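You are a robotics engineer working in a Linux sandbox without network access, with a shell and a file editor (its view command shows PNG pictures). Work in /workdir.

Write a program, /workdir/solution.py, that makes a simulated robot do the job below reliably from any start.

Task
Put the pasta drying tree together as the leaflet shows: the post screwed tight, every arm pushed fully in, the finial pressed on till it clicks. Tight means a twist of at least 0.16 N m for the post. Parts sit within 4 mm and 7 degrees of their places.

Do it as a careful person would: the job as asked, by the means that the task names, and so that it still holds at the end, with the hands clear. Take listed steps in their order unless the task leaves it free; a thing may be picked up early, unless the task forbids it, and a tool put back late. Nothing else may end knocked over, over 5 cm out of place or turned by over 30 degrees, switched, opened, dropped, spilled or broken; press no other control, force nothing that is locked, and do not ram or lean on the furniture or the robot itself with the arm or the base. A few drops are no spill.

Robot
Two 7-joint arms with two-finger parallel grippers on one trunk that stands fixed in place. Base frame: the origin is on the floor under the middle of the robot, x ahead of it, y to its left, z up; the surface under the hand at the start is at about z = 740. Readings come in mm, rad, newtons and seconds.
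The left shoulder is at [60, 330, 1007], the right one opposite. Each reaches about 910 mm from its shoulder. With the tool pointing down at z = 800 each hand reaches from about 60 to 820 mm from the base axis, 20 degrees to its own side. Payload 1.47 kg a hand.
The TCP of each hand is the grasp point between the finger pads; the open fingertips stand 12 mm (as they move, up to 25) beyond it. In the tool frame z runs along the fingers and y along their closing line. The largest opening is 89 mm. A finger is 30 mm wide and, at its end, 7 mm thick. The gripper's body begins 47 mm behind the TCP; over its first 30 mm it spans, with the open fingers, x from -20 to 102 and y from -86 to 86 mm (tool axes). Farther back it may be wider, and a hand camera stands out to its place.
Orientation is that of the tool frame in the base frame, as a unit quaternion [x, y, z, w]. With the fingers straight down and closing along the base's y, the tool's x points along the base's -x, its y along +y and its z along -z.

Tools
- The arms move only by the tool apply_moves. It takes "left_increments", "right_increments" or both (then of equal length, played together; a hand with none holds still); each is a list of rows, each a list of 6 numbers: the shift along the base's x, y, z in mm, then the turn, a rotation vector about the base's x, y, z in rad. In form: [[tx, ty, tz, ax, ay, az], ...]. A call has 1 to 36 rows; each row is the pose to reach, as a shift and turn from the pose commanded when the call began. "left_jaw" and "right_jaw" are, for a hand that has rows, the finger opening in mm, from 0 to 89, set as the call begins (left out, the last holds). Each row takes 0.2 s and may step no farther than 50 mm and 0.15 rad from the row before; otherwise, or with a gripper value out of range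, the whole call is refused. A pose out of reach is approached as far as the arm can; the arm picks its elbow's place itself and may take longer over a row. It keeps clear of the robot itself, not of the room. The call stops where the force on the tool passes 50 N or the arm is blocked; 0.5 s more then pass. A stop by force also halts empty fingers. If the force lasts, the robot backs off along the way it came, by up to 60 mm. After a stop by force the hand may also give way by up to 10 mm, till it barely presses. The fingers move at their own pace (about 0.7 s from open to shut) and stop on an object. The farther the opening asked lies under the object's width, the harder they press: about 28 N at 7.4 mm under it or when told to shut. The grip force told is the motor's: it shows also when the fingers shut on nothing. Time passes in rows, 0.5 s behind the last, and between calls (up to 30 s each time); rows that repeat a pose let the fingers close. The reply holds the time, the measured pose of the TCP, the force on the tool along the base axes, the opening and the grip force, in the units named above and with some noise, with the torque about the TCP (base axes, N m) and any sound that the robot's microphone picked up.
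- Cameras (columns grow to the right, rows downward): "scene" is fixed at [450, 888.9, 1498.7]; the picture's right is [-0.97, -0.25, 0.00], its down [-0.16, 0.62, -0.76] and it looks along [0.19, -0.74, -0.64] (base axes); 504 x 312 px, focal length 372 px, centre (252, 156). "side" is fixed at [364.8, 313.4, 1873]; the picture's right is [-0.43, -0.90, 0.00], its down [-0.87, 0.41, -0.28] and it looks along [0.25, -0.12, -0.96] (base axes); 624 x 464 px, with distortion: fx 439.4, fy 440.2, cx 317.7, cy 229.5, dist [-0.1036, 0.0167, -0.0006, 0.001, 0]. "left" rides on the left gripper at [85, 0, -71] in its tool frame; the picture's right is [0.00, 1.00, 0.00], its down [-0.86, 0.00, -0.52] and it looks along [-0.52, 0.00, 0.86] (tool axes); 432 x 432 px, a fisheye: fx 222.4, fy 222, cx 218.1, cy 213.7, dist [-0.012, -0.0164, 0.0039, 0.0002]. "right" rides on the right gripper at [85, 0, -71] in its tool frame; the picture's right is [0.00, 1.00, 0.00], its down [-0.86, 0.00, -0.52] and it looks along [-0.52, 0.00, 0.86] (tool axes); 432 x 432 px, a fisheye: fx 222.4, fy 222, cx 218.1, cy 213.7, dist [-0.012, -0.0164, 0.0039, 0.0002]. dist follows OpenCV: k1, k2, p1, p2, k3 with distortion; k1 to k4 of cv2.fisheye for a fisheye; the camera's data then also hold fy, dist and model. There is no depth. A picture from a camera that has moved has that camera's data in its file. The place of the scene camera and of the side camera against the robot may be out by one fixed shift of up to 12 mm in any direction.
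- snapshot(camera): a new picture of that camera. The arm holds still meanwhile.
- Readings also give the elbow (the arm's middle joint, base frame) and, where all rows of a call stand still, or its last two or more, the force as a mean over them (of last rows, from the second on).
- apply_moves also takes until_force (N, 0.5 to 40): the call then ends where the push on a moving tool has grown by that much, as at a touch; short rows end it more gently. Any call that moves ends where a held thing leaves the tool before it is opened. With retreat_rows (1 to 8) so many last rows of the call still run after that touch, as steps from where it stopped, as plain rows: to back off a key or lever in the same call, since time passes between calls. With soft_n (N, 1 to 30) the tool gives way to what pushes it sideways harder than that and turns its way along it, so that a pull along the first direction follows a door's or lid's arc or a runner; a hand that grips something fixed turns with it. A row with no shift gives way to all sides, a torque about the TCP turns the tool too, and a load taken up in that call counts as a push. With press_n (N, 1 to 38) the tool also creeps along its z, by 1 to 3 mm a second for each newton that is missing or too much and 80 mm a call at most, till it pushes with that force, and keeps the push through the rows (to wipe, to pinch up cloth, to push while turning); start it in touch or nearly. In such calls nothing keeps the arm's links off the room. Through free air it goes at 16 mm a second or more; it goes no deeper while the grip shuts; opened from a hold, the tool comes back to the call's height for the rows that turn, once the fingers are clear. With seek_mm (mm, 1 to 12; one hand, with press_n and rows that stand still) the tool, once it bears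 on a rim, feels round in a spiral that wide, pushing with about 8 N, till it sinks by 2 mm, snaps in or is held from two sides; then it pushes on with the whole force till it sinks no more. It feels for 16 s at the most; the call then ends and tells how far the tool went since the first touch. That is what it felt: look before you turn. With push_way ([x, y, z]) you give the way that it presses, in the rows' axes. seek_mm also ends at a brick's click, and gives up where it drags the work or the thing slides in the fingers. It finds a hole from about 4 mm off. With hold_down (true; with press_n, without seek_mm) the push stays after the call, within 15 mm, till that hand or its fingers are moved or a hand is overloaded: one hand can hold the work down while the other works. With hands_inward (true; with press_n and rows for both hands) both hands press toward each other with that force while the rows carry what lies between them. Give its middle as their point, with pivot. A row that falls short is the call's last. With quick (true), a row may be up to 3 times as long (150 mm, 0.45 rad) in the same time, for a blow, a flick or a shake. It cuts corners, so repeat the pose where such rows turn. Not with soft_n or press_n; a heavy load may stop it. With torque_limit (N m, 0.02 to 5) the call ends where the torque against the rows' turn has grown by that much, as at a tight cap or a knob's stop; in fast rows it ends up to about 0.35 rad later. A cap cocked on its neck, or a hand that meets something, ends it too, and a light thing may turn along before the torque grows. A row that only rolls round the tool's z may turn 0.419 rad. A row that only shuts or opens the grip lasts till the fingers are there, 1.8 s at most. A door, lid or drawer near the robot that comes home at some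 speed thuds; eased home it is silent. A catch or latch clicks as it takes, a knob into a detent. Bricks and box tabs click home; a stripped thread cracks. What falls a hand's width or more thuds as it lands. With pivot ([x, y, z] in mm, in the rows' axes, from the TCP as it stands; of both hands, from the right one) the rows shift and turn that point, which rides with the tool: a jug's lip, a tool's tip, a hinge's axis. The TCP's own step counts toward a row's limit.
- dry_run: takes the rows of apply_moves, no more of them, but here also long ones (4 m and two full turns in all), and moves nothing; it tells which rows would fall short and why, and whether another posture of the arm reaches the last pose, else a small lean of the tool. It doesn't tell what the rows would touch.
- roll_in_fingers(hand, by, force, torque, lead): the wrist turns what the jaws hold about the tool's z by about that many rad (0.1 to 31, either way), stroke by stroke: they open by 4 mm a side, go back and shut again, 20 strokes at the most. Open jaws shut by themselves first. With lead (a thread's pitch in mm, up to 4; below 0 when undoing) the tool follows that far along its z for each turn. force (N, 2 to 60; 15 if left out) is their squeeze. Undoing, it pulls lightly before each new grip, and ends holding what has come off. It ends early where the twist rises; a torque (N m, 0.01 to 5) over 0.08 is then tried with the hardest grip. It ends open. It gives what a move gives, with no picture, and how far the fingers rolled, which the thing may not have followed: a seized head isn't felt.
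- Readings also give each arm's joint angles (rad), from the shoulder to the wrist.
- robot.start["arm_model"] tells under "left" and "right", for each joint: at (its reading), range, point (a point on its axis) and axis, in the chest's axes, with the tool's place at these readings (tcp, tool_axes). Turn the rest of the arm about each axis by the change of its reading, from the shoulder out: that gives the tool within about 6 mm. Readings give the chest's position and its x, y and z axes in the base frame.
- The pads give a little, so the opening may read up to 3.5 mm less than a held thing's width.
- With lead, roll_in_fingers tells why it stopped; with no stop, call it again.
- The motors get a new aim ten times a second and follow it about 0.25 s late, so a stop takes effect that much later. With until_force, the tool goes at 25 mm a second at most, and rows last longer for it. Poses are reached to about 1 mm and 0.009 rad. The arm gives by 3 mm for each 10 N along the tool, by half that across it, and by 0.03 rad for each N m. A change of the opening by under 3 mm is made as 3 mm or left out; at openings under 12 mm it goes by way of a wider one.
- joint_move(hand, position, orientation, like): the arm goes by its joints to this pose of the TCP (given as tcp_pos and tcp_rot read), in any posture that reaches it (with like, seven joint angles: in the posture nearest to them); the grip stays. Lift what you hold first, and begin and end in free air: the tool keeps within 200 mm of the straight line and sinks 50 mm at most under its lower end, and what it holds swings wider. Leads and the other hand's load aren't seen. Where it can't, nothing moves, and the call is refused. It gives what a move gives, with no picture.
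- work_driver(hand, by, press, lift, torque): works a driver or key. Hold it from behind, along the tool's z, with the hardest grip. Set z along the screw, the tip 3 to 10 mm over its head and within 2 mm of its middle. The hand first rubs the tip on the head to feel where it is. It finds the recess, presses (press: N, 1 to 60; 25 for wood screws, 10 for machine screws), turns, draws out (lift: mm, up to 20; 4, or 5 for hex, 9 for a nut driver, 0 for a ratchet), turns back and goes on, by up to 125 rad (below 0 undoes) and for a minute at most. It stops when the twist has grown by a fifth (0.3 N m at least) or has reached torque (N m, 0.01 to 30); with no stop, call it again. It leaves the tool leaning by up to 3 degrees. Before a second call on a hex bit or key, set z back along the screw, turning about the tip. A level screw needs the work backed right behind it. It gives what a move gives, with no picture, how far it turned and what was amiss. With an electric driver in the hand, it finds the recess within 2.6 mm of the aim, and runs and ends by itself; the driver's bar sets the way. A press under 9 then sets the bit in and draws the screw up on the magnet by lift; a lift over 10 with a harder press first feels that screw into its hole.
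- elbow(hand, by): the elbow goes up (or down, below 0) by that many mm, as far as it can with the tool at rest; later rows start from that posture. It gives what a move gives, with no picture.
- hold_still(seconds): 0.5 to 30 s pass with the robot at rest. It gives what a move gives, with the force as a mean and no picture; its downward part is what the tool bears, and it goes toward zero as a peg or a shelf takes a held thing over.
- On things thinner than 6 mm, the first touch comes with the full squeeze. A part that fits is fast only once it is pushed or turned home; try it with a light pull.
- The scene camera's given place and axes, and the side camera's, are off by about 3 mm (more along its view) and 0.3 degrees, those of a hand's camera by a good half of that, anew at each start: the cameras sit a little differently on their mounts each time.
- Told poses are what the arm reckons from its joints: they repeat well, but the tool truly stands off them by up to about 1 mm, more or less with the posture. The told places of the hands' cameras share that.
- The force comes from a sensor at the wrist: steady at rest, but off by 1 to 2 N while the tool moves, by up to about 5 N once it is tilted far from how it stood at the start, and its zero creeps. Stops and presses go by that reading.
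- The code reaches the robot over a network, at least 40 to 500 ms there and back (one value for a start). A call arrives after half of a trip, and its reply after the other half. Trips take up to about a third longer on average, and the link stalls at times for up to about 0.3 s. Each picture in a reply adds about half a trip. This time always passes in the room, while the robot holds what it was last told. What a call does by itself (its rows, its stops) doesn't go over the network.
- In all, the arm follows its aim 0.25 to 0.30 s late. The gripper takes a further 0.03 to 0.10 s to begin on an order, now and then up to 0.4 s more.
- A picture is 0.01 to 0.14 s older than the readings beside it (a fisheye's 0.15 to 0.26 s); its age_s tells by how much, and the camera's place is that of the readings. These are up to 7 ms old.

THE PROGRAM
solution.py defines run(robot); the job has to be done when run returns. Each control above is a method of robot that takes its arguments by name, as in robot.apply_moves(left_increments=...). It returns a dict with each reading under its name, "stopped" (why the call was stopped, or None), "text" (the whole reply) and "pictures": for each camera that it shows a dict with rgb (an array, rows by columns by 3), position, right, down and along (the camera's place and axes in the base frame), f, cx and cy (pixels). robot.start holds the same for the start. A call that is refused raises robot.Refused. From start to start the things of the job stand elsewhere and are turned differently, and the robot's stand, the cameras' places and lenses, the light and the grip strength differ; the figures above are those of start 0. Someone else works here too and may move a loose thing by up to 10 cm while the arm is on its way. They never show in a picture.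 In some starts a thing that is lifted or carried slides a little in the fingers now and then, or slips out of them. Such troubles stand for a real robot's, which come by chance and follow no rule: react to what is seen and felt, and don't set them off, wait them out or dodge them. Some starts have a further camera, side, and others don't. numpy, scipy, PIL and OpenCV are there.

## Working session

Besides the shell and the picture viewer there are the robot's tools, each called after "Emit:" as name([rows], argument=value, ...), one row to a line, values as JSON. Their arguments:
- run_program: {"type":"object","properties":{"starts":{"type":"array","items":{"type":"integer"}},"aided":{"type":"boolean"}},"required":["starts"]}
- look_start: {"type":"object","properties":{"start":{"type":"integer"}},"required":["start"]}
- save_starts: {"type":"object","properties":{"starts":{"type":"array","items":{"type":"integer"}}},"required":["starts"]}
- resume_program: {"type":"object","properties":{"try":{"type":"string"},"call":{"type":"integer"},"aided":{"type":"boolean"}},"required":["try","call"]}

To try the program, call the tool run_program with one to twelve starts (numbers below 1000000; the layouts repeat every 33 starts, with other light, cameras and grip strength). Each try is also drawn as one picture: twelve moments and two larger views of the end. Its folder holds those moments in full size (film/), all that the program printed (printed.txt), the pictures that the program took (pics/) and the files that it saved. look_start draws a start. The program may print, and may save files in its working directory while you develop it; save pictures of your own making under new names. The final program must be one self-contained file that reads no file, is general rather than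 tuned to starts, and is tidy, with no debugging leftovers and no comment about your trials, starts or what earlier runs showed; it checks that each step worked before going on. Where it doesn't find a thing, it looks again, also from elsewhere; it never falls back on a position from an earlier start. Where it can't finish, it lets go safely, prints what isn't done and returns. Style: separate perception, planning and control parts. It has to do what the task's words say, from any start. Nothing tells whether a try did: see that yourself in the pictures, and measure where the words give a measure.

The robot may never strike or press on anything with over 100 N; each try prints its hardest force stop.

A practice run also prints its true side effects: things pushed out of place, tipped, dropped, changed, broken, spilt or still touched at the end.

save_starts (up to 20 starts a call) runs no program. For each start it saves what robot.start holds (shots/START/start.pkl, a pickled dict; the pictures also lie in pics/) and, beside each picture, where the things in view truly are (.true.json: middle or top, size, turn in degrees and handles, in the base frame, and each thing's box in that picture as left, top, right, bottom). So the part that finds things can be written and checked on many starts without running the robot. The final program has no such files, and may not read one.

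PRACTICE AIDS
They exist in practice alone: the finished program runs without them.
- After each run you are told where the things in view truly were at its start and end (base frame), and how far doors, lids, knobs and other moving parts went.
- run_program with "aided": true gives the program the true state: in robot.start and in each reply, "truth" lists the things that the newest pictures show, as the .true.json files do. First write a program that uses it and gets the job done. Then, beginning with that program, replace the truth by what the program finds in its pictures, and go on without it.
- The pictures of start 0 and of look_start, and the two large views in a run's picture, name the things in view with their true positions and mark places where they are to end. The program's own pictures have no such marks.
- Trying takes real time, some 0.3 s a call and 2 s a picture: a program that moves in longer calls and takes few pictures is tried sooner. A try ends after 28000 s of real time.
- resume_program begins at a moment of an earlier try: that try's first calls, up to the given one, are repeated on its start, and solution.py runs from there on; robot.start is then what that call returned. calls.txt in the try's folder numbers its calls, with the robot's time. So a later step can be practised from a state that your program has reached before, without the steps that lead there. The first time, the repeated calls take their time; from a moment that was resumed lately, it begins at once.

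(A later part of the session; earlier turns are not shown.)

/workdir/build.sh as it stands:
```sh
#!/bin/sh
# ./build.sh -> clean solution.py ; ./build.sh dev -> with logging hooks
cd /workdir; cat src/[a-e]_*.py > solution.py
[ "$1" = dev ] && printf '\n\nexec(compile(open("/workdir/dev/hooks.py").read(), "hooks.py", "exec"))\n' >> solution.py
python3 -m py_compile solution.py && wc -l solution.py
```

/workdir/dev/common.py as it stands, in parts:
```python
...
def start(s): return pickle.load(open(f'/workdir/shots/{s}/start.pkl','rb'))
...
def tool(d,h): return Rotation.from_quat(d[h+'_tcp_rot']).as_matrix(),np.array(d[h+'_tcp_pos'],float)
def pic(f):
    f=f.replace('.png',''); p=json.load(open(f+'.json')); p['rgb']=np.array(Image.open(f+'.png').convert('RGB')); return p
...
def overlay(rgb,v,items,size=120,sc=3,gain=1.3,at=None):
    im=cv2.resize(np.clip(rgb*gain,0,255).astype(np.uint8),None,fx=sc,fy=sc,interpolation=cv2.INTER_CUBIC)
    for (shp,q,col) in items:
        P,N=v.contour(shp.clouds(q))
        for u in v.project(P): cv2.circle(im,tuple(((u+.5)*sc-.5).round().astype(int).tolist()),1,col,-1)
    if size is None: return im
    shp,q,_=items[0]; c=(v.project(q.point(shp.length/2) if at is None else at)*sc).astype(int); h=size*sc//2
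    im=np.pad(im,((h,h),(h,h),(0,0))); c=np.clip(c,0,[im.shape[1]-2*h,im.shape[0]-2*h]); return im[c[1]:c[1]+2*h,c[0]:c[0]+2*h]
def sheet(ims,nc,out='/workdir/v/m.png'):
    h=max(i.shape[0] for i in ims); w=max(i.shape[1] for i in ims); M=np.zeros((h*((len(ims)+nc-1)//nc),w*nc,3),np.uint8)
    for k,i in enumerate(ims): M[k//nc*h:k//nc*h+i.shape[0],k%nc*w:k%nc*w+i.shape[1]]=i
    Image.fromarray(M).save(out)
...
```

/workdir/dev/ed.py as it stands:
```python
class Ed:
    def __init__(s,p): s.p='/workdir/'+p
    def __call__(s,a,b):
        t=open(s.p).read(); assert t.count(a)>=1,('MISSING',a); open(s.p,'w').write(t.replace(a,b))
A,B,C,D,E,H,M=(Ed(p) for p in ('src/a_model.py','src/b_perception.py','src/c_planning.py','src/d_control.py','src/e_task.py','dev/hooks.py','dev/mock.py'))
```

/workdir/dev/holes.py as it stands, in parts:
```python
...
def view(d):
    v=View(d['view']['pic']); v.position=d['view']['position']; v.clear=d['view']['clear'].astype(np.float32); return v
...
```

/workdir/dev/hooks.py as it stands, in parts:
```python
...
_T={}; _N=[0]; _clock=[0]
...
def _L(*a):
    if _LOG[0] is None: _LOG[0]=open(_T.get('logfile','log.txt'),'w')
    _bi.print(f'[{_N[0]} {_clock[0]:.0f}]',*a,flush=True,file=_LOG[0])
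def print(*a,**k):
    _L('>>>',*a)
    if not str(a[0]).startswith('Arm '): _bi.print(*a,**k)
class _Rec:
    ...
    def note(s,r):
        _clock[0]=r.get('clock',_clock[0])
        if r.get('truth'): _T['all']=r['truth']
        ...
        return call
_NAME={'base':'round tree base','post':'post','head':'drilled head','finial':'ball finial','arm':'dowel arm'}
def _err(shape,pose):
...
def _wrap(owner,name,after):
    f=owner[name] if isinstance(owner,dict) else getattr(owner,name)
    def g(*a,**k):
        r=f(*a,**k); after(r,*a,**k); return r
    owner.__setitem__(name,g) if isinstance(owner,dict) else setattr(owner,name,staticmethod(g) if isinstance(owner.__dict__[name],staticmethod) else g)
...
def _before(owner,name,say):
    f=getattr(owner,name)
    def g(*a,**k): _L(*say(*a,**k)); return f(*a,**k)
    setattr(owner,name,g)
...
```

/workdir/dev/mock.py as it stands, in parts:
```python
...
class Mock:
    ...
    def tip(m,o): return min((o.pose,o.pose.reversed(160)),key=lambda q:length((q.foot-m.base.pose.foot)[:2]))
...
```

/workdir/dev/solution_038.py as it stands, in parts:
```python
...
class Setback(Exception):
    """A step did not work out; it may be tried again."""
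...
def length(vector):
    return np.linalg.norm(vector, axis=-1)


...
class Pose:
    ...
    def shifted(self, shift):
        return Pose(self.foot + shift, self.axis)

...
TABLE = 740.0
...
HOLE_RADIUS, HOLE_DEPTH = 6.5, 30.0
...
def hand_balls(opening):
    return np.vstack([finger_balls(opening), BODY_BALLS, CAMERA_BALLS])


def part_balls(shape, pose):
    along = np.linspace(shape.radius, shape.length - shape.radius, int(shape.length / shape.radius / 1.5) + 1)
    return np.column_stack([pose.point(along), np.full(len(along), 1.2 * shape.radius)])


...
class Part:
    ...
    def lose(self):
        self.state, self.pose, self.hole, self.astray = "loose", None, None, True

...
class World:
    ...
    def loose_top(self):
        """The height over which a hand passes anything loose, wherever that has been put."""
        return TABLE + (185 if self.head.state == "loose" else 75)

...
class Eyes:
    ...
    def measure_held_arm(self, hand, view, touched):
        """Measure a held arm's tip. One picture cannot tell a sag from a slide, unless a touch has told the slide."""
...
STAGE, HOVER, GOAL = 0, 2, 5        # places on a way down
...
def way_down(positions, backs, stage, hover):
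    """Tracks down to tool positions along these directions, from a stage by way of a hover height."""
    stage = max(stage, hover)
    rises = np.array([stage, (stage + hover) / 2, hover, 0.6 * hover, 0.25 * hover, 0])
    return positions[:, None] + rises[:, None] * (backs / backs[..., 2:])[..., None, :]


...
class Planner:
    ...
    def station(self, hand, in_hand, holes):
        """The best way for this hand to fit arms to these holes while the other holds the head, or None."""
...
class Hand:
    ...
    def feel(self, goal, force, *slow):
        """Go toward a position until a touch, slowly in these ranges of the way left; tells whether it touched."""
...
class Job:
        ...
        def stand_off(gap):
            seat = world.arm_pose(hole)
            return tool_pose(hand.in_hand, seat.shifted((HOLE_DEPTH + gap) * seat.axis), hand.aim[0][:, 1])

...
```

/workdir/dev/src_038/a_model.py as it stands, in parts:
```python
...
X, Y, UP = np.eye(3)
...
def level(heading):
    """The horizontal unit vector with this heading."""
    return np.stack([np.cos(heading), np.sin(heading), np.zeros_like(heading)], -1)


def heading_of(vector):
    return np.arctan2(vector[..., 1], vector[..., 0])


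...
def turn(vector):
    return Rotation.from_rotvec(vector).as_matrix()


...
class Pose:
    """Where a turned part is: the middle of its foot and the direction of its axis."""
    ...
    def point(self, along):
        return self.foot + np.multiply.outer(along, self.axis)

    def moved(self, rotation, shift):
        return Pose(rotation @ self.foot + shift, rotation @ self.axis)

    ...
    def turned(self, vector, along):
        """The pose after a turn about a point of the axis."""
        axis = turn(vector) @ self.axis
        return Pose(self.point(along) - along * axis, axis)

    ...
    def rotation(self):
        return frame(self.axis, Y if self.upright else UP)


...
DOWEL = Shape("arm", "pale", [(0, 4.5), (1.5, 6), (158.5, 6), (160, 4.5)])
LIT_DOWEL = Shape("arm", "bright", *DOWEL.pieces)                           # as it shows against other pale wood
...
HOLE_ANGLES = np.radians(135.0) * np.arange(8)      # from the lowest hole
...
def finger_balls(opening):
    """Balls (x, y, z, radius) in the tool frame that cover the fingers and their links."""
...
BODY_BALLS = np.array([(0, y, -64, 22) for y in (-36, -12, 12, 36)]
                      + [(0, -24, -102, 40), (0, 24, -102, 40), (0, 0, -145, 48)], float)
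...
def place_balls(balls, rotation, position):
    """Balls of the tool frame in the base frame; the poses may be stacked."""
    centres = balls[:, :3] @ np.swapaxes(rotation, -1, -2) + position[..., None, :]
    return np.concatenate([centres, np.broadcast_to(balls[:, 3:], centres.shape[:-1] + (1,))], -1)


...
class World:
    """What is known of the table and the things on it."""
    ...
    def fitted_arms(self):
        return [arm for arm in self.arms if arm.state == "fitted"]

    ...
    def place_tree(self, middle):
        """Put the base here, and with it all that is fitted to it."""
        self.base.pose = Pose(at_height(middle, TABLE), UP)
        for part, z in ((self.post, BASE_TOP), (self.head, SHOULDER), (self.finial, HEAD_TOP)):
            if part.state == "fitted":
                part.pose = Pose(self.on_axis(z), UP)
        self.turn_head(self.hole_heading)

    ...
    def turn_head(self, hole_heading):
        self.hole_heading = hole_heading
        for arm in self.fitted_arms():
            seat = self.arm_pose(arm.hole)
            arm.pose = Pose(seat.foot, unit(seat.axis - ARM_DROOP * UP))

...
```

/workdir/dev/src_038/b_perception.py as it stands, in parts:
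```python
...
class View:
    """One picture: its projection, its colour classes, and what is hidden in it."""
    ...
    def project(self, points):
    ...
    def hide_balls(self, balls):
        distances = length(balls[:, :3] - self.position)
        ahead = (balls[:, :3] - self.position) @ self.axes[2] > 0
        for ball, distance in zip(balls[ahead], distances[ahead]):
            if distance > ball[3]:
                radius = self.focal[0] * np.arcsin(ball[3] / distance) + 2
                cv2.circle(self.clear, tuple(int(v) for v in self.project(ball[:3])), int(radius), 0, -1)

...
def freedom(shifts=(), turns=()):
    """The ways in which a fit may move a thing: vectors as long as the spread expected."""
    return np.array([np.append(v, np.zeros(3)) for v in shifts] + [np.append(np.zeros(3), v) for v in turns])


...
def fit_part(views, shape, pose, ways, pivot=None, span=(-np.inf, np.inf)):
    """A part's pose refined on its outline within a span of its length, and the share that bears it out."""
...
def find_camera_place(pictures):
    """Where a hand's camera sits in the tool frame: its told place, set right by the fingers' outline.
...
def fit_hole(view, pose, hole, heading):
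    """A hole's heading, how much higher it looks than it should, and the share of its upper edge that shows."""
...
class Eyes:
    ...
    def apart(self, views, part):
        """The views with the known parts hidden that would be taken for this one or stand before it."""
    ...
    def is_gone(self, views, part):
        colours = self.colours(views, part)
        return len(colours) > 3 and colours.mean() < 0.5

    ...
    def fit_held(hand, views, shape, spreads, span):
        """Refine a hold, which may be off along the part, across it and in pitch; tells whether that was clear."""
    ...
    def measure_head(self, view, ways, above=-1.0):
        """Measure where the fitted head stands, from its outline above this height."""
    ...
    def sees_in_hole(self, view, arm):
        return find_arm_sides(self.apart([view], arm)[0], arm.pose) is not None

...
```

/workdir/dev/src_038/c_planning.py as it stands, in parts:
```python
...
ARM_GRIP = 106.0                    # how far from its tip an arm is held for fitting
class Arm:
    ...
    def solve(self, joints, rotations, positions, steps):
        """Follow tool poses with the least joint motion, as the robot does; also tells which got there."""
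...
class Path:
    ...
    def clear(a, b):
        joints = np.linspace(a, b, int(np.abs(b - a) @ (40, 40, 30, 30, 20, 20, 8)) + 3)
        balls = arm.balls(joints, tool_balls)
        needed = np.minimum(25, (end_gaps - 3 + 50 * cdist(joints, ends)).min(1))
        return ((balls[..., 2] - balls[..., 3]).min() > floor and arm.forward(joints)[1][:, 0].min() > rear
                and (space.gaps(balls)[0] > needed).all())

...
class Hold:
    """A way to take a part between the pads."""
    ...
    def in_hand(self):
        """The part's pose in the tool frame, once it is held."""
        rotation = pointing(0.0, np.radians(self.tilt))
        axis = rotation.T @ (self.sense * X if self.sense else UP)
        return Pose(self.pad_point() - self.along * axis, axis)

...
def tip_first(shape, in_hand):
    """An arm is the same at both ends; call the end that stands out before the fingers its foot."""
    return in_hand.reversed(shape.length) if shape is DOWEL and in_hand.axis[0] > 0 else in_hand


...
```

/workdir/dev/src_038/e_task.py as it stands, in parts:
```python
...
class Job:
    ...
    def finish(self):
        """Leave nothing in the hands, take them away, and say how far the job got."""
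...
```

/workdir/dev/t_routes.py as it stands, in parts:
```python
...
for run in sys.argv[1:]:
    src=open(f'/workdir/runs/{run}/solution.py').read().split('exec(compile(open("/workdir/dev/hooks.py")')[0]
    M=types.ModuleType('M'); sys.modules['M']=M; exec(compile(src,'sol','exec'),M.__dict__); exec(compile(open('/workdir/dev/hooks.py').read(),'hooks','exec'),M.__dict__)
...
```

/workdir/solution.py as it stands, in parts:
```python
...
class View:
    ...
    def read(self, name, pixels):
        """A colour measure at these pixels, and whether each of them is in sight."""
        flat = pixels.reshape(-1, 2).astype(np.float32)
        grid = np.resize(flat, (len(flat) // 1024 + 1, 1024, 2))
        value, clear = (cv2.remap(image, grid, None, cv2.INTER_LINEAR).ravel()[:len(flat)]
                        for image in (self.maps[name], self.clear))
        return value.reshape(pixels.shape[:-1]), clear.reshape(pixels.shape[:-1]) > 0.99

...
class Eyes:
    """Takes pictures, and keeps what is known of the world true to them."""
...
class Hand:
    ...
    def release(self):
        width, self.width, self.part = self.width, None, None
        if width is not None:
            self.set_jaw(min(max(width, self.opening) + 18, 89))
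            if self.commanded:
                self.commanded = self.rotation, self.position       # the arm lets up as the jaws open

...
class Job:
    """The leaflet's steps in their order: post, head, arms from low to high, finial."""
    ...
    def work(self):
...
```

```bash
cd /workdir; nproc; free -g | head -2
mkdir -p dev/held; cat > dev/dump_held.py <<'EOF'
import sys,types,pickle,numpy as np
run=sys.argv[1]
src=open(f'/workdir/runs/{run}/solution.py').read().split('exec(compile(open("/workdir/dev/hooks.py")')[0]
M=types.ModuleType('M'); sys.modules['M']=M; exec(compile(src,'sol','exec'),M.__dict__); exec(compile(open('/workdir/dev/hooks.py').read(),'hooks','exec'),M.__dict__)
M._T['logfile']=f'/tmp/replay_{run}.log'; M.print=lambda *a,**k:None
out=[]
def pp(p): return None if p is None else (p.foot.copy(),p.axis.copy())
def snap(kind,eyes,hand,view,part,**k):
    w=eyes.world
    d=dict(kind=kind,run=run,n=M._N[0],pic=M._T['pic'],position=view.position.copy(),clear=view.clear>0.5,R=hand.rotation,p=hand.position,opening=hand.opening,in_hand=pp(hand.in_hand),
        kit=[(pp(q.pose),q.state,q.hole) for q in w.kit],index=w.kit.index(part),hole_heading=w.hole_heading,truth=[t for t in M._T.get('all',[]) if t['name'] in('dowel arm','drilled head')],**k)
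    out.append(d); return d
f=M.Eyes.measure_held_arm
def g(s,hand,view,*a,**k):
    d=snap('held',s,hand,view,hand.part,args=(a,k)); f(s,hand,view,*a,**k); d['after']=pp(hand.in_hand)
M.Eyes.measure_held_arm=g
h=M.Eyes.locate_arm
def g2(s,view,arm):
    if sys._getframe(1).f_code.co_name=='see_arm':
        fr=sys._getframe(1); d=snap('seen',s,fr.f_locals['hand'],view,arm,caller=fr.f_back.f_code.co_name); r=h(s,view,arm); d['found']=pp(r); return r
    return h(s,view,arm)
M.Eyes.locate_arm=g2
try:
    M.Job(M._Rec(None,run,None)).work()
except SystemExit as e: print(run,e)
pickle.dump(out,open(f'/workdir/dev/held/{run}.pkl','wb')); print(run,len(out))
EOF
ls -d runs/03[4579]_start* | while read d; do [ -f $d/rec.pkl ] && basename $d; done > /tmp/runs.txt; wc -l /tmp/runs.txt; export OMP_NUM_THREADS=1 OPENBLAS_NUM_THREADS=1; time (cat /tmp/runs.txt | timeout 560 xargs -P $(nproc) -n1 python3 dev/dump_held.py 2>&1 | tail -50)
```

```text
2
               total        used        free      shared  buff/cache   available
Mem:               3           0           3           0           0           3
30 /tmp/runs.txt
AttributeError: type object 'Eyes' has no attribute 'measure_held_arm'. Did you mean: 'measure_held'?
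Traceback (most recent call last):
  File "/workdir/dev/dump_held.py", line 13, in <module>
    f=M.Eyes.measure_held_arm
      ^^^^^^^^^^^^^^^^^^^^^^^
AttributeError: type object 'Eyes' has no attribute 'measure_held_arm'. Did you mean: 'measure_held'?
Traceback (most recent call last):
  File "/workdir/dev/dump_held.py", line 13, in <module>
    f=M.Eyes.measure_held_arm
      ^^^^^^^^^^^^^^^^^^^^^^^
AttributeError: type object 'Eyes' has no attribute 'measure_held_arm'. Did you mean: 'measure_held'?
Traceback (most recent call last):
  File "/workdir/dev/dump_held.py", line 13, in <module>
    f=M.Eyes.measure_held_arm
      ^^^^^^^^^^^^^^^^^^^^^^^
AttributeError: type object 'Eyes' has no attribute 'measure_held_arm'. Did you mean: 'measure_held'?
Traceback (most recent call last):
  File "/workdir/dev/dump_held.py", line 13, in <module>
    f=M.Eyes.measure_held_arm
      ^^^^^^^^^^^^^^^^^^^^^^^
AttributeError: type object 'Eyes' has no attribute 'measure_held_arm'. Did you mean: 'measure_held'?
Traceback (most recent call last):
  File "/workdir/dev/dump_held.py", line 13, in <module>
    f=M.Eyes.measure_held_arm
      ^^^^^^^^^^^^^^^^^^^^^^^
AttributeError: type object 'Eyes' has no attribute 'measure_held_arm'. Did you mean: 'measure_held'?
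Traceback (most recent call last):
  File "/workdir/dev/dump_held.py", line 13, in <module>
    f=M.Eyes.measure_held_arm
      ^^^^^^^^^^^^^^^^^^^^^^^
AttributeError: type object 'Eyes' has no attribute 'measure_held_arm'. Did you mean: 'measure_held'?
Traceback (most recent call last):
  File "/workdir/dev/dump_held.py", line 13, in <module>
    f=M.Eyes.measure_held_arm
      ^^^^^^^^^^^^^^^^^^^^^^^
AttributeError: type object 'Eyes' has no attribute 'measure_held_arm'. Did you mean: 'measure_held'?
035_start74 16
035_start75 18
035_start76 16
035_start78 16
035_start80 16
035_start81 16
035_start82 16
035_start83 19
037_start73 22
037_start79 17
037_start85 16
037_start86 18
037_start87 16
037_start88 16
real	9m20.019s
user	9m4.683s
sys	0m3.459s
```

Emit:
save_starts(starts=[114])

```text
shots/114: start.pkl, pics/000_scene.true.json, pics/000_right.true.json, pics/000_left.true.json, pics/000_side.true.json
```

```bash
cd /workdir; ls dev/held; export OMP_NUM_THREADS=1 OPENBLAS_NUM_THREADS=1; (for r in $(grep -v ^034 /tmp/runs.txt); do [ -f dev/held/$r.pkl ] || python3 dev/dump_held.py $r; done > /tmp/dump.log 2>&1 &) ; cat > dev/t_sag0.py <<'EOF'
from common import *
d=start(114); h='right'
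P0=d['pictures'][h]; R0,p0=tool(d,h); A=np.array([P0[k] for k in('right','down','along')])@R0; c=R0.T@(np.array(P0['position'])-p0)
e=find_camera_place([(P0,R0,p0,88.7)]); print('camera',c,e)
def load(n):
    P=pic(f'/workdir/runs/040_start114/pics/{n}_right'); R=np.linalg.solve(np.array([P[k] for k in('right','down','along')]),A); u,_,v=np.linalg.svd(R); R=u@v
    p=np.array(P['position'])-R@c; V=View(P); V.position=p+R@e
    return P,V,R,p
if __name__=='__main__':
    ims=[]
    for n in(179,190,196,228):
        P,V,R,p=load(n); V.hide_balls(place_balls(np.vstack([finger_balls(11.5),BODY_BALLS]),R,p))
        print(n,p,'tilt',np.degrees(np.arccos(-R[2,2])))
        ih=tip_first(DOWEL,Hold(ARM_GRIP,12,28,45,11,-1).in_hand())
        res=[]
        for sag in np.arange(0,1.05,0.05):
            q=ih.turned(-sag*Y,ARM_GRIP).moved(R,p)
            pose,share=fit_part([V],LIT_DOWEL,q,freedom([1.0*q.axis,0.4*R[:,1]],[0.03*R[:,1],0.005*R[:,0],0.005*R[:,2]]),q.point(ARM_GRIP),(-1,90))
            res.append((share,sag,np.arcsin(pose.axis[2]),pose))
        print('  ',' '.join('%.2f:%.2f(%.2f)'%(r[1],r[0],r[2]) for r in res))
        b=max(res,key=lambda r:r[0]); ims.append(overlay(P['rgb']*(0.5+0.5*V.clear[...,None]),V,[(DOWEL,b[3],(0,255,0)),(DOWEL,ih.moved(R,p),(255,0,255))],220,3,at=ih.moved(R,p).point(45)))
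    sheet(ims,2)
EOF
cd dev; python3 t_sag0.py
```

```text
035_start74.pkl
035_start75.pkl
035_start76.pkl
035_start78.pkl
035_start80.pkl
035_start81.pkl
035_start82.pkl
035_start83.pkl
037_start73.pkl
037_start79.pkl
037_start85.pkl
037_start86.pkl
037_start87.pkl
037_start88.pkl
camera [ 85.   -0.1 -70.6] [ 85.9   -0.1  -70.45]
179 [ 557.99 -197.85  953.65] tilt 45.13939361145816
   0.00:0.14(-0.00) 0.05:0.14(0.05) 0.10:0.15(0.10) 0.15:0.17(0.15) 0.20:0.17(0.21) 0.25:0.29(0.25) 0.30:0.29(0.30) 0.35:0.30(0.35) 0.40:0.38(0.42) 0.45:0.40(0.44) 0.50:0.43(0.51) 0.55:0.43(0.55) 0.60:0.48(0.60) 0.65:0.61(0.66) 0.70:0.69(0.70) 0.75:0.82(0.75) 0.80:0.91(0.80) 0.85:0.92(0.85) 0.90:0.91(0.89) 0.95:0.88(0.93) 1.00:0.84(0.97)
190 [ 552.75 -144.73  928.89] tilt 44.910139842379586
   0.00:0.00(0.00) 0.05:0.00(0.05) 0.10:0.00(0.10) 0.15:0.00(0.18) 0.20:0.00(0.20) 0.25:0.00(0.26) 0.30:0.14(0.31) 0.35:0.21(0.37) 0.40:0.22(0.41) 0.45:0.34(0.46) 0.50:0.43(0.51) 0.55:0.60(0.57) 0.60:0.62(0.60) 0.65:0.62(0.66) 0.70:0.69(0.71) 0.75:0.62(0.76) 0.80:0.57(0.81) 0.85:0.57(0.85) 0.90:0.58(0.91) 0.95:0.61(0.95) 1.00:0.53(1.00)
196 [ 549.03 -145.01  928.41] tilt 44.825160294997886
   0.00:0.00(0.00) 0.05:0.00(0.05) 0.10:0.00(0.10) 0.15:0.00(0.17) 0.20:0.00(0.19) 0.25:0.00(0.25) 0.30:0.00(0.30) 0.35:0.00(0.35) 0.40:0.00(0.40) 0.45:0.00(0.45) 0.50:0.14(0.51) 0.55:0.15(0.56) 0.60:0.23(0.61) 0.65:0.60(0.68) 0.70:0.63(0.71) 0.75:0.58(0.77) 0.80:0.58(0.81) 0.85:0.54(0.87) 0.90:0.49(0.91) 0.95:0.47(0.96) 1.00:0.44(1.01)
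228 [ 553.02 -144.17  944.72] tilt 44.73136321258617
   0.00:0.71(0.05) 0.05:0.71(0.07) 0.10:0.68(0.08) 0.15:0.60(0.15) 0.20:0.56(0.20) 0.25:0.57(0.25) 0.30:0.62(0.30) 0.35:0.60(0.35) 0.40:0.65(0.40) 0.45:0.61(0.45) 0.50:0.61(0.50) 0.55:0.68(0.55) 0.60:0.71(0.60) 0.65:0.77(0.65) 0.70:0.85(0.70) 0.75:0.86(0.75) 0.80:0.83(0.80) 0.85:0.84(0.85) 0.90:0.80(0.90) 0.95:0.67(0.95) 1.00:0.65(1.00)
```

View /workdir/v/m.png

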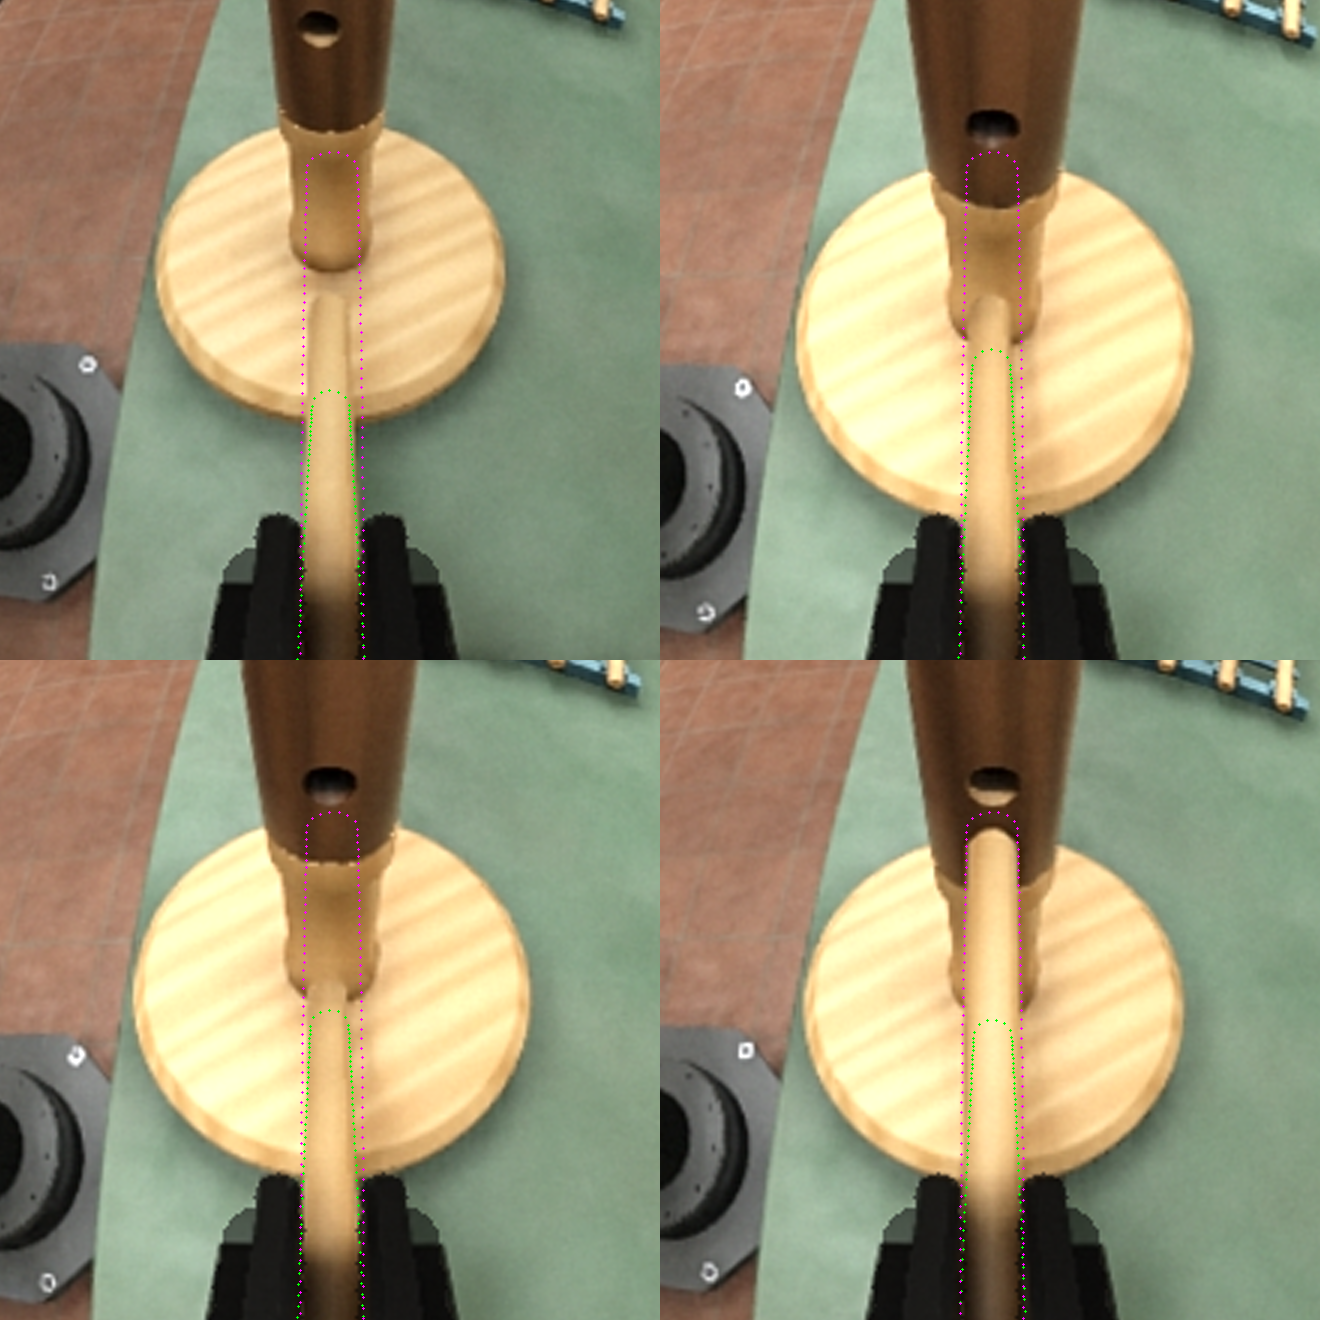

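```bash
cd /workdir/dev; while pgrep -f dump_held >/dev/null; do sleep 5; done; cat /tmp/dump.log | tail; cat > heldset.py <<'EOF'
from common import *
def records(kind):
    for f in sorted(glob.glob('/workdir/dev/held/*.pkl')):
        for d in pickle.load(open(f,'rb')):
            if d['kind']==kind: yield d
class FH:
    part=None
    held_pose=property(lambda s:s.in_hand.moved(s.rotation,s.position))
def rebuild(d):
    v=View(d['pic']); v.position=d['position']; v.clear=d['clear'].astype(np.float32)
    w=World(); w.hole_heading=d['hole_heading']
    for q,(pose,state,hole) in zip(w.kit,d['kit']): q.pose,q.state,q.hole=pose and Pose(*pose),state,hole
    h=FH(); h.rotation,h.position,h.in_hand=d['R'],d['p'],d['in_hand'] and Pose(*d['in_hand']); part=w.kit[d['index']]
    if part.state=='held': h.part=part
    return v,w,h,part,Eyes(None,[h],w)
def case114(n,hole,kind):
    import t_sag0
    P,V,R,p=t_sag0.load(n); op=11.5 if kind=='held' else (30 if n<400 else 0)
    V.hide_balls(place_balls(np.vstack([finger_balls(op),BODY_BALLS]),R,p))
    w=World(); w.post.state=w.head.state='fitted'; w.place_tree(np.array([542.5,1.,740])); part=w.arms[0]
    hd=heading_of(-R[:,2]); w.hole_heading=hd-HOLE_ANGLES[hole]; h=FH(); h.rotation,h.position=R,p
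    if kind=='held': h.part=part; part.state='held'; h.in_hand=tip_first(DOWEL,Hold(ARM_GRIP,12,28,45,11,-1).in_hand())
    else: part.state,part.hole='fitted',hole; w.turn_head(w.hole_heading)
    e=Eyes(None,[h],w); e.measure_head(V,[2*np.cross(UP,level(hd))])
    return V,w,h,part,e,P
EOF
cat > t_sag1.py <<'EOF'
from heldset import *
def dark(v,pose,a,b):
    x,s=v.read('dark',v.project(pose.point(np.linspace(a,b,8)))); return x[s].mean() if s.sum()>3 else np.nan
def tries(e,h,v):
    before=h.in_hand; out=[]
    for spreads,sag in [((2.5,.3,.006),0)]+[((.3,1,.06),s) for s in(0,.09,.18)]:
        r=''
        for views,shape in((lambda:e.apart([v],h.part),DOWEL),(lambda:[v],LIT_DOWEL)):
            h.in_hand=before.moved(turn(-sag*Y),np.zeros(3)); r+='x' if e.fit_held(h,views(),shape,spreads,30) else '.'
        out.append(r)
    h.in_hand=before; return ' '.join(out)
for n,hole in((190,0),(196,0),(228,1),(264,2),(296,3)):
    v,w,h,part,e,P=case114(n,hole,'held'); print(n,'dark %.2f'%dark(v,h.held_pose,2,10),tries(e,h,v))
for n,hole in((204,0),(478,0),(241,1),(273,2),(305,3)):
    v,w,h,part,e,P=case114(n,hole,'seen'); print(n,'dark %.2f'%dark(v,part.pose,33,43),'hole',np.round(fit_hole(e.apart([v],w.head)[0],w.head.pose,hole,w.hole_heading+HOLE_ANGLES[hole]),2),e.is_gone([v],part),e.sees_in_hole(v,part))
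D=[]
for d in records('held'):
    v,w,h,part,e=rebuild(d); x=dark(v,h.held_pose,2,10); D.append(x); t=tries(e,h,v)
    if x>0.2 or np.isnan(x) or t[0]!='x': print(d['run'],d['n'],d['args'],'dark %.2f'%x,t,'change',(Pose(*d['after']).foot-h.in_hand.foot).round(1))
print(len(D),np.nanpercentile(D,[50,90,99]))
D=[]
for d in records('seen'):
    v,w,h,part,e=rebuild(d); x=dark(v,part.pose,33,43); D.append(x)
    if x>0.15 or np.isnan(x) or d['found'] is None: print(d['run'],d['n'],d['caller'],part.hole,'dark %.2f'%x,d['found'] is not None)
print(len(D),np.nanpercentile(D,[50,90,99]))
EOF
python3 t_sag1.py
```

```text
037_start89 19
037_start90 16
037_start91 18
037_start92 16
037_start93 17
037_start94 18
039_start101 18
camera [ 85.   -0.1 -70.6] [ 85.9   -0.1  -70.45]
190 dark 1.00 .. .. .. ..
196 dark 1.00 .. .. .. ..
228 dark 0.02 xx xx xx xx
264 dark 0.00 xx xx xx xx
296 dark 0.00 xx xx xx xx
204 dark 0.93 hole [-1.51  0.    0.  ] False False
478 dark 0.60 hole [-1.76  0.    0.  ] False False
241 dark 0.00 hole [-1.48  0.    0.  ] False True
273 dark 0.00 hole [-1.5  0.   0. ] False True
305 dark 0.00 hole [-1.5  0.   0. ] False True
037_start73 205 ((), {'touched': False}) dark 0.43 .x .x xx xx change [-0.   0.2  0. ]
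037_start73 209 ((), {'touched': True}) dark 0.82 .. .. xx xx change [0. 0. 0.]
037_start73 242 ((), {'touched': False}) dark 0.21 xx xx xx xx change [-0. -0.  0.]
037_start89 151 ((), {'touched': False}) dark 0.00 .x .x .x .x change [-0.7  0.2 -0.6]
037_start94 158 ((), {'touched': True}) dark 0.28 xx xx xx xx change [-6.7 -0.1  4.6]
187 [0.  0.  0.3]
035_start80 279 fit_arm 4 dark 0.00 False
035_start80 306 fit_arm 5 dark 0.00 False
035_start80 332 fit_arm 6 dark 0.00 False
035_start80 358 fit_arm 7 dark 0.00 False
035_start82 200 fit_arm 1 dark 0.00 False
037_start73 463 push_arm 6 dark 0.00 False
037_start73 481 push_arm 5 dark 0.00 False
037_start79 303 fit_arm 4 dark 0.33 True
037_start79 414 push_arm 3 dark 0.00 False
037_start87 165 fit_arm 0 dark 0.00 False
037_start87 283 fit_arm 4 dark 0.00 False
037_start87 312 fit_arm 5 dark 0.00 False
037_start89 406 push_arm 3 dark 0.00 False
037_start94 230 fit_arm 3 dark 0.00 False
037_start94 373 push_arm 0 dark 0.00 False
173 [0.   0.   0.07]
```

```bash
cd /workdir/dev; cat > /tmp/e1.py <<'EOF'
import sys; sys.path.insert(0,'/workdir/dev')
from ed import *
B('''class Eyes:
    """Takes pictures''','''def shows_bare_head(view, pose, gap):
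    """Whether the head shows where an arm should hide it, whose tip stands this far before its hole."""
    dark, seen = view.read("dark", view.project(pose.point(np.linspace(14, 23, 8) - gap)))
    return seen.sum() > 3 and dark[seen].mean() > 0.6


class Eyes:
    """Takes pictures''')
B('''        """Measure a held arm's tip. One picture cannot tell a sag from a slide, unless a touch has told the slide."""
        before, spreads = hand.in_hand, (0.3, 1.0, 0.06) if touched else (2.5, 0.3, 0.006)
        for sag in (0, 0.09, 0.18) if touched else (0,):
            hand.in_hand = before.moved(turn(-sag * Y), np.zeros(3))
            if (self.fit_held(hand, self.apart([view], hand.part), DOWEL, spreads, 30)
                    or self.fit_held(hand, [view], LIT_DOWEL, spreads, 30)):
                return
        hand.in_hand = before
''','''        """Measure the tip of an arm that is held before its hole; tells whether it is about where it should be.

        One picture cannot tell a sag from a slide, so a sag is only allowed for once a touch has told the slide.
        """
        def fits(*spreads):
            return (self.fit_held(hand, self.apart([view], hand.part), DOWEL, spreads, 30)
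                    or self.fit_held(hand, [view], LIT_DOWEL, spreads, 30))

        before = hand.in_hand
        if not touched and fits(2.5, 0.3, 0.006):
            return True
        for sag in (0, 0.09, 0.18):
            hand.in_hand = before.moved(turn(-sag * Y), np.zeros(3))
            if fits(0.3, 1.0, 0.06):
                hand.in_hand = hand.in_hand if touched else before
                return True
        hand.in_hand = before
        return not shows_bare_head(view, hand.held_pose, VIEWING_GAP)
''')
A('''REST_HEIGHT = TABLE + 20 ''','''VIEWING_GAP = 12.0                                  # between a held arm and its hole, while both are measured
REST_HEIGHT = TABLE + 20 ''')
D('''        self.way_out = []  ''','''        self.sags = False           # whether that part is an arm that may have swung down between the pads
        self.way_out = []  ''')
D('''        balls = hand_balls(self.opening)
        return np.vstack([balls, part_balls(self.part.shape, self.in_hand)]) if self.part else balls
''','''        poses = [self.in_hand] if self.part else []
        poses += [pose.turned(-sag * Y, ARM_GRIP) for pose in poses for sag in (0.5, 1.0) if self.sags]
        return np.vstack([hand_balls(self.opening)] + [part_balls(self.part.shape, pose) for pose in poses])
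''')
D('''width, self.width, self.part = self.width, None, None''','''width, self.width, self.part, self.sags = self.width, None, None, False''')
C('''        """Down with a held part to this pose, over a pin that long, and away from it with open jaws."""
''','''        """Down with a held part to this pose, over a pin that long, and away from it with open jaws.

        An arm that sags comes from higher up and from beyond its tip, so that the rest turns it level again.
        """
        slant, hover = (UP - 0.25 * pose.axis, 112) if hand.sags else (UP, depth + 28)
''')
C('''way_down(positions, UP, self.world.loose_top() - pose.foot[2], depth + 28)''','''way_down(positions, slant, self.world.loose_top() - pose.foot[2], hover)''')
E('''hand.feel(path.positions[GOAL] - 6 * UP, 3, (0, 12))
            self.leave''','''hand.feel(path.positions[GOAL] - 6 * UP, 8 if hand.sags else 3, (0, 12))
            self.leave''')
E('''        if pose is None and self.eyes.is_gone([view], arm) and not self.eyes.sees_in_hole(view, arm):
            self.world.arms_doubted = True
            raise Setback("an arm does not show in its hole")
''','''        if pose is None and not self.eyes.sees_in_hole(view, arm):
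            if shows_bare_head(view, arm.pose, -HOLE_DEPTH):
                arm.lose()
                self.proud = [other for other in self.proud if other is not arm]
                raise Setback("an arm has not stayed in its hole")
            if self.eyes.is_gone([view], arm):
                self.world.arms_doubted = True
                raise Setback("an arm does not show in its hole")
''')
E('''self.station = planner.station(hand, hand.in_hand, holes)
''','''self.station = None if hand.sags else planner.station(hand, hand.in_hand, holes)
''')
E('''        If it meets the rim it has slid in the fingers: it is measured anew, then tried higher and lower.
        """
        world, eyes = self.world, self.eyes
''','''        If it meets the rim it has slid in the fingers: it is measured anew, then tried higher and lower.
        If that fails, or its tip is far from where it should be, it has to be laid down and taken anew.
        """
        world, eyes, as_taken = self.world, self.eyes, hand.in_hand
''')
E('''stand_off(12)''','''stand_off(VIEWING_GAP)''')
E('''                eyes.measure_held_arm(hand, view, touched=attempt > 0)
''','''                if not eyes.measure_held_arm(hand, view, touched=attempt > 0):
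                    break
''')
E('''        raise Setback("the arm does not go into its hole")''','''        hand.in_hand, hand.sags = as_taken, True
        raise Setback("the arm does not sit in the fingers so that it goes into its hole")''')
EOF
python3 /tmp/e1.py; cd ..; diff <(cat src/[a-e]_*.py) dev/solution_038.py | grep -c '^[<>]'; awk 'length>120' src/*.py
cd dev; cat > t_sag2.py <<'EOF'
from heldset import *
def dark(v,pose,gap):
    x,s=v.read('dark',v.project(pose.point(np.linspace(14,23,8)-gap))); return x[s].mean() if s.sum()>3 else np.nan
for n,hole in((190,0),(196,0),(228,1)):
    v,w,h,part,e,P=case114(n,hole,'held'); print(n,'dark %.2f'%dark(v,h.held_pose,12),e.measure_held_arm(h,v,False))
for n,hole in((204,0),(478,0),(241,1),(273,2),(305,3)):
    v,w,h,part,e,P=case114(n,hole,'seen'); print(n,'dark %.2f'%dark(v,part.pose,-30))
bad=0;N=0
for d in records('held'):
    v,w,h,part,e=rebuild(d); ok=e.measure_held_arm(h,v,*d['args'][0],**d['args'][1]); ch=length(h.in_hand.foot-d['after'][0]); N+=1
    if not ok or ch>0.05: print(d['run'],d['n'],ok,'differs %.1f'%ch)
print(N,'held')
# the same views, asked about a hole at which no arm is: does the test notice?
D=[];E=[]
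for d in records('seen'):
    v,w,h,part,e=rebuild(d); x=dark(v,part.pose,-30); D.append(x)
    if x>0.1 or np.isnan(x): print(d['run'],d['n'],d['caller'],part.hole,'dark %.2f'%x,d['found'] is not None)
    if d['caller']=='fit_arm' and part.hole<5: E.append(dark(v,part.pose.shifted(40*UP),-30))
print(len(D),np.nanmax(D),'| empty places',len(E),np.nanpercentile(E,[1,5,25,50]),np.isnan(E).sum())
EOF
python3 t_sag2.py; grep -m3 -E "camera|edges|leaflet" ../runs/035_start81/log.txt; grep -m1 leaflet ../runs/035_start81/log.txt
```

```text
73
camera [ 85.   -0.1 -70.6] [ 85.9   -0.1  -70.45]
190 dark 1.00 False
196 dark 0.99 False
228 dark 0.02 True
204 dark 0.31
478 dark 1.00
241 dark 0.00
273 dark 0.00
305 dark 0.00
037_start73 209 True differs 14.0
187 held
173 0.0 | empty places 105 [0.07 0.16 0.28 0.35] 0
[3 7]     camera [ 85.5   0.4 -68.2]
[4 7]     camera [ 87.2   0.3 -72.1]
[4 7]     edges [ 432. 1140.   -0.]
[4 7]     leaflet (array([844., 390., 740.]), np.float64(-0.22689280275926285))
```

```bash
cd /workdir/dev; cat > /tmp/e2.py <<'EOF'
import sys; sys.path.insert(0,'/workdir/dev')
from ed import *
B('''    dark, seen = view.read("dark", view.project(pose.point(np.linspace(14, 23, 8) - gap)))
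    return seen.sum() > 3 and dark[seen].mean() > 0.6
''','''    dark, seen = view.read("dark", view.project(pose.point(np.arange(max(6, gap + 2), 26) - gap)))
    return dark[seen].sum() > 4
''')
EOF
python3 /tmp/e2.py; cat > t_sag2.py <<'EOF'
from heldset import *
def dark(v,pose,gap):
    x,s=v.read('dark',v.project(pose.point(np.arange(max(6,gap+2),26)-gap))); return x[s].sum()
for n,hole in((190,0),(196,0),(228,1)):
    v,w,h,part,e,P=case114(n,hole,'held'); print(n,'dark %.2f'%dark(v,h.held_pose,12),e.measure_held_arm(h,v,False))
for n,hole in((204,0),(478,0),(241,1),(273,2),(305,3)):
    v,w,h,part,e,P=case114(n,hole,'seen'); print(n,'dark %.2f'%dark(v,part.pose,-30))
D=[];E=[];F=[]
for d in records('seen'):
    v,w,h,part,e=rebuild(d); x=dark(v,part.pose,-30); D.append(x)
    if x>0.5: print(d['run'],d['n'],d['caller'],part.hole,'dark %.2f'%x,d['found'] is not None)
    if d['caller']=='fit_arm' and part.hole<5: E.append(dark(v,part.pose.shifted(40*UP),-30))
print(len(D),np.max(D),'| empty places',len(E),np.percentile(E,[1,5,25,50]))
EOF
python3 t_sag2.py; sed -n '/^def run/,$p' hooks.py; grep -n "def _run\|_run=" hooks.py
```

```text
camera [ 85.   -0.1 -70.6] [ 85.9   -0.1  -70.45]
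190 dark 12.00 False
196 dark 10.29 False
228 dark 0.12 True
204 dark 11.01
478 dark 17.85
241 dark 0.00
273 dark 0.00
305 dark 0.00
037_start79 303 fit_arm 4 dark 1.69 True
173 1.6884785 | empty places 105 [ 8.33  9.27 10.7  11.41]
def run(robot):
    cfg=_js.load(open('/workdir/dev/resume.json')) if 'arm_model' not in robot.start else {}
    _run(_Rec(robot,cfg.get('try'),cfg.get('call')))
107:_run=run
```

```bash
cd /workdir/dev; cp hooks.py hooks_039.py; python3 - <<'EOF'
import sys; sys.path.insert(0,'/workdir/dev')
from ed import *
H('''def run(robot):
    cfg=''','''def _from114(robot):
    d=_pk.load(open('/workdir/shots/114/start.pkl','rb')); rec=_Rec(robot); rec.start={**d,**robot.start,'pictures':d['pictures']}
    job=Job(rec); w=job.world; L,R=job.hands
    for h in job.hands: h.camera_place=find_camera_place([(d['pictures'][h.side],Rotation.from_quat(d[h.side+'_tcp_rot']).as_matrix(),np.array(d[h.side+'_tcp_pos']),88.7)])
    w.front,w.wall,w.slope,w.leaflet=432.,1140.,0.,(np.array([844.,390,740]),-0.227)
    w.post.state=w.head.state='fitted'; w.place_tree(np.array([543.,1,740])); w.finial.pose=Pose(np.array([519.,-209,740]),UP)
    for a,(x,y,t) in zip(w.arms,[(631,-276,-104),(673,-286,-104),(716,-297,-104),(759,-307,-104),(619,356,-103),(662,346,-103),(705,335,-103),(748,325,-103)]):
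        ax=level(np.radians(t)); job.eyes.note(a,Pose(np.array([x,y,760.])-80*ax,ax))
    job.room_known=job.tight=True
    R.part,R.width,R.in_hand=w.arms[0],12,tip_first(DOWEL,Hold(ARM_GRIP,12,28,45,11,-1).in_hand()); R.part.state='held'
    R.way_out=[(R.rotation,R.position-110*level(heading_of(R.rotation[:,2]))-25*UP)]; L.way_out=[(L.rotation,L.position+35*UP)]
    left=job.steps_left
    job.steps_left=lambda:[] if len(w.fitted_arms())>=2 and not job.proud else left()
    if _os.path.exists('/workdir/dev/blind'):
        m=job.eyes.measure_held_arm; job.eyes.measure_held_arm=lambda *a,**k:m(*a,**k) or True
    try: job.work()
    finally: job.finish()
_wrap(Eyes,'measure_held_arm',lambda r,s,h,*a,**k:_L('    held arm',r,h.in_hand.foot,[(t['centre'],t['tilt']) for t in _T.get('all',[]) if t['name']=='dowel arm' and length(np.array(t['centre'])-h.position)<70]))
_wrap(globals(),'shows_bare_head',lambda r,*a:_L('    bare head',r))
_before(Job,'put_down',lambda s,h,*a,**k:('   put_down',h.side,h.part and h.part.shape.name,h.sags))
def run(robot):
    if _os.path.exists('/workdir/dev/from114'): return _from114(robot)
    cfg=''')
EOF
touch from114; cd ..; ./build.sh dev
```

```text
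2633 solution.py
```

Emit:
resume_program(try="040_start114", call=147, aided=true)

```text
start 114: the program ran to its end; ended at 435 s after 96 calls; force stops 0; side effects: none; picture: runs/042_start114/film.png
truly, at the start (base frame, mm): round tree base middle [654.0, -35.0, 759.0], turned -128.0 degrees; drilled head middle [846.0, -134.0, 826.0], turned -64.0 degrees; dowel arm middle [619.0, 356.0, 760.0], turned -103.0 degrees; dowel arm middle [631.0, -276.0, 760.0], turned -104.0 degrees; dowel arm middle [662.0, 346.0, 760.0], turned -103.0 degrees; dowel arm middle [673.0, -286.0, 760.0], turned -104.0 degrees; dowel arm middle [705.0, 335.0, 760.0], turned -103.0 degrees; dowel arm middle [716.0, -297.0, 760.0], turned -104.0 degrees; dowel arm middle [748.0, 325.0, 760.0], turned -103.0 degrees; dowel arm middle [759.0, -307.0, 760.0], turned -104.0 degrees; post middle [676.0, 185.0, 761.0], turned -8.0 degrees; ball finial middle [519.0, -209.0, 758.0], turned -114.0 degrees
truly, at the end (base frame, mm): round tree base middle [542.0, 0.0, 759.0], turned -143.0 degrees; drilled head middle [542.0, 1.0, 962.0], turned -39.0 degrees; dowel arm middle [619.0, 356.0, 760.0], turned -103.0 degrees; dowel arm middle [488.0, 47.0, 910.0], turned 140.0 degrees; dowel arm middle [662.0, 346.0, 760.0], turned -103.0 degrees; dowel arm middle [550.0, -70.0, 926.0], turned -84.0 degrees; dowel arm middle [705.0, 335.0, 760.0], turned -103.0 degrees; dowel arm middle [716.0, -297.0, 760.0], turned -104.0 degrees; dowel arm middle [748.0, 325.0, 760.0], turned -103.0 degrees; dowel arm middle [759.0, -308.0, 760.0], turned -104.0 degrees; post middle [542.0, 0.0, 833.0], turned 28.0 degrees; ball finial middle [519.0, -209.0, 758.0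], turned -114.0 degrees
Setback: the arm does not sit in the fingers so that it goes into its hole.
The tree is put together.
```

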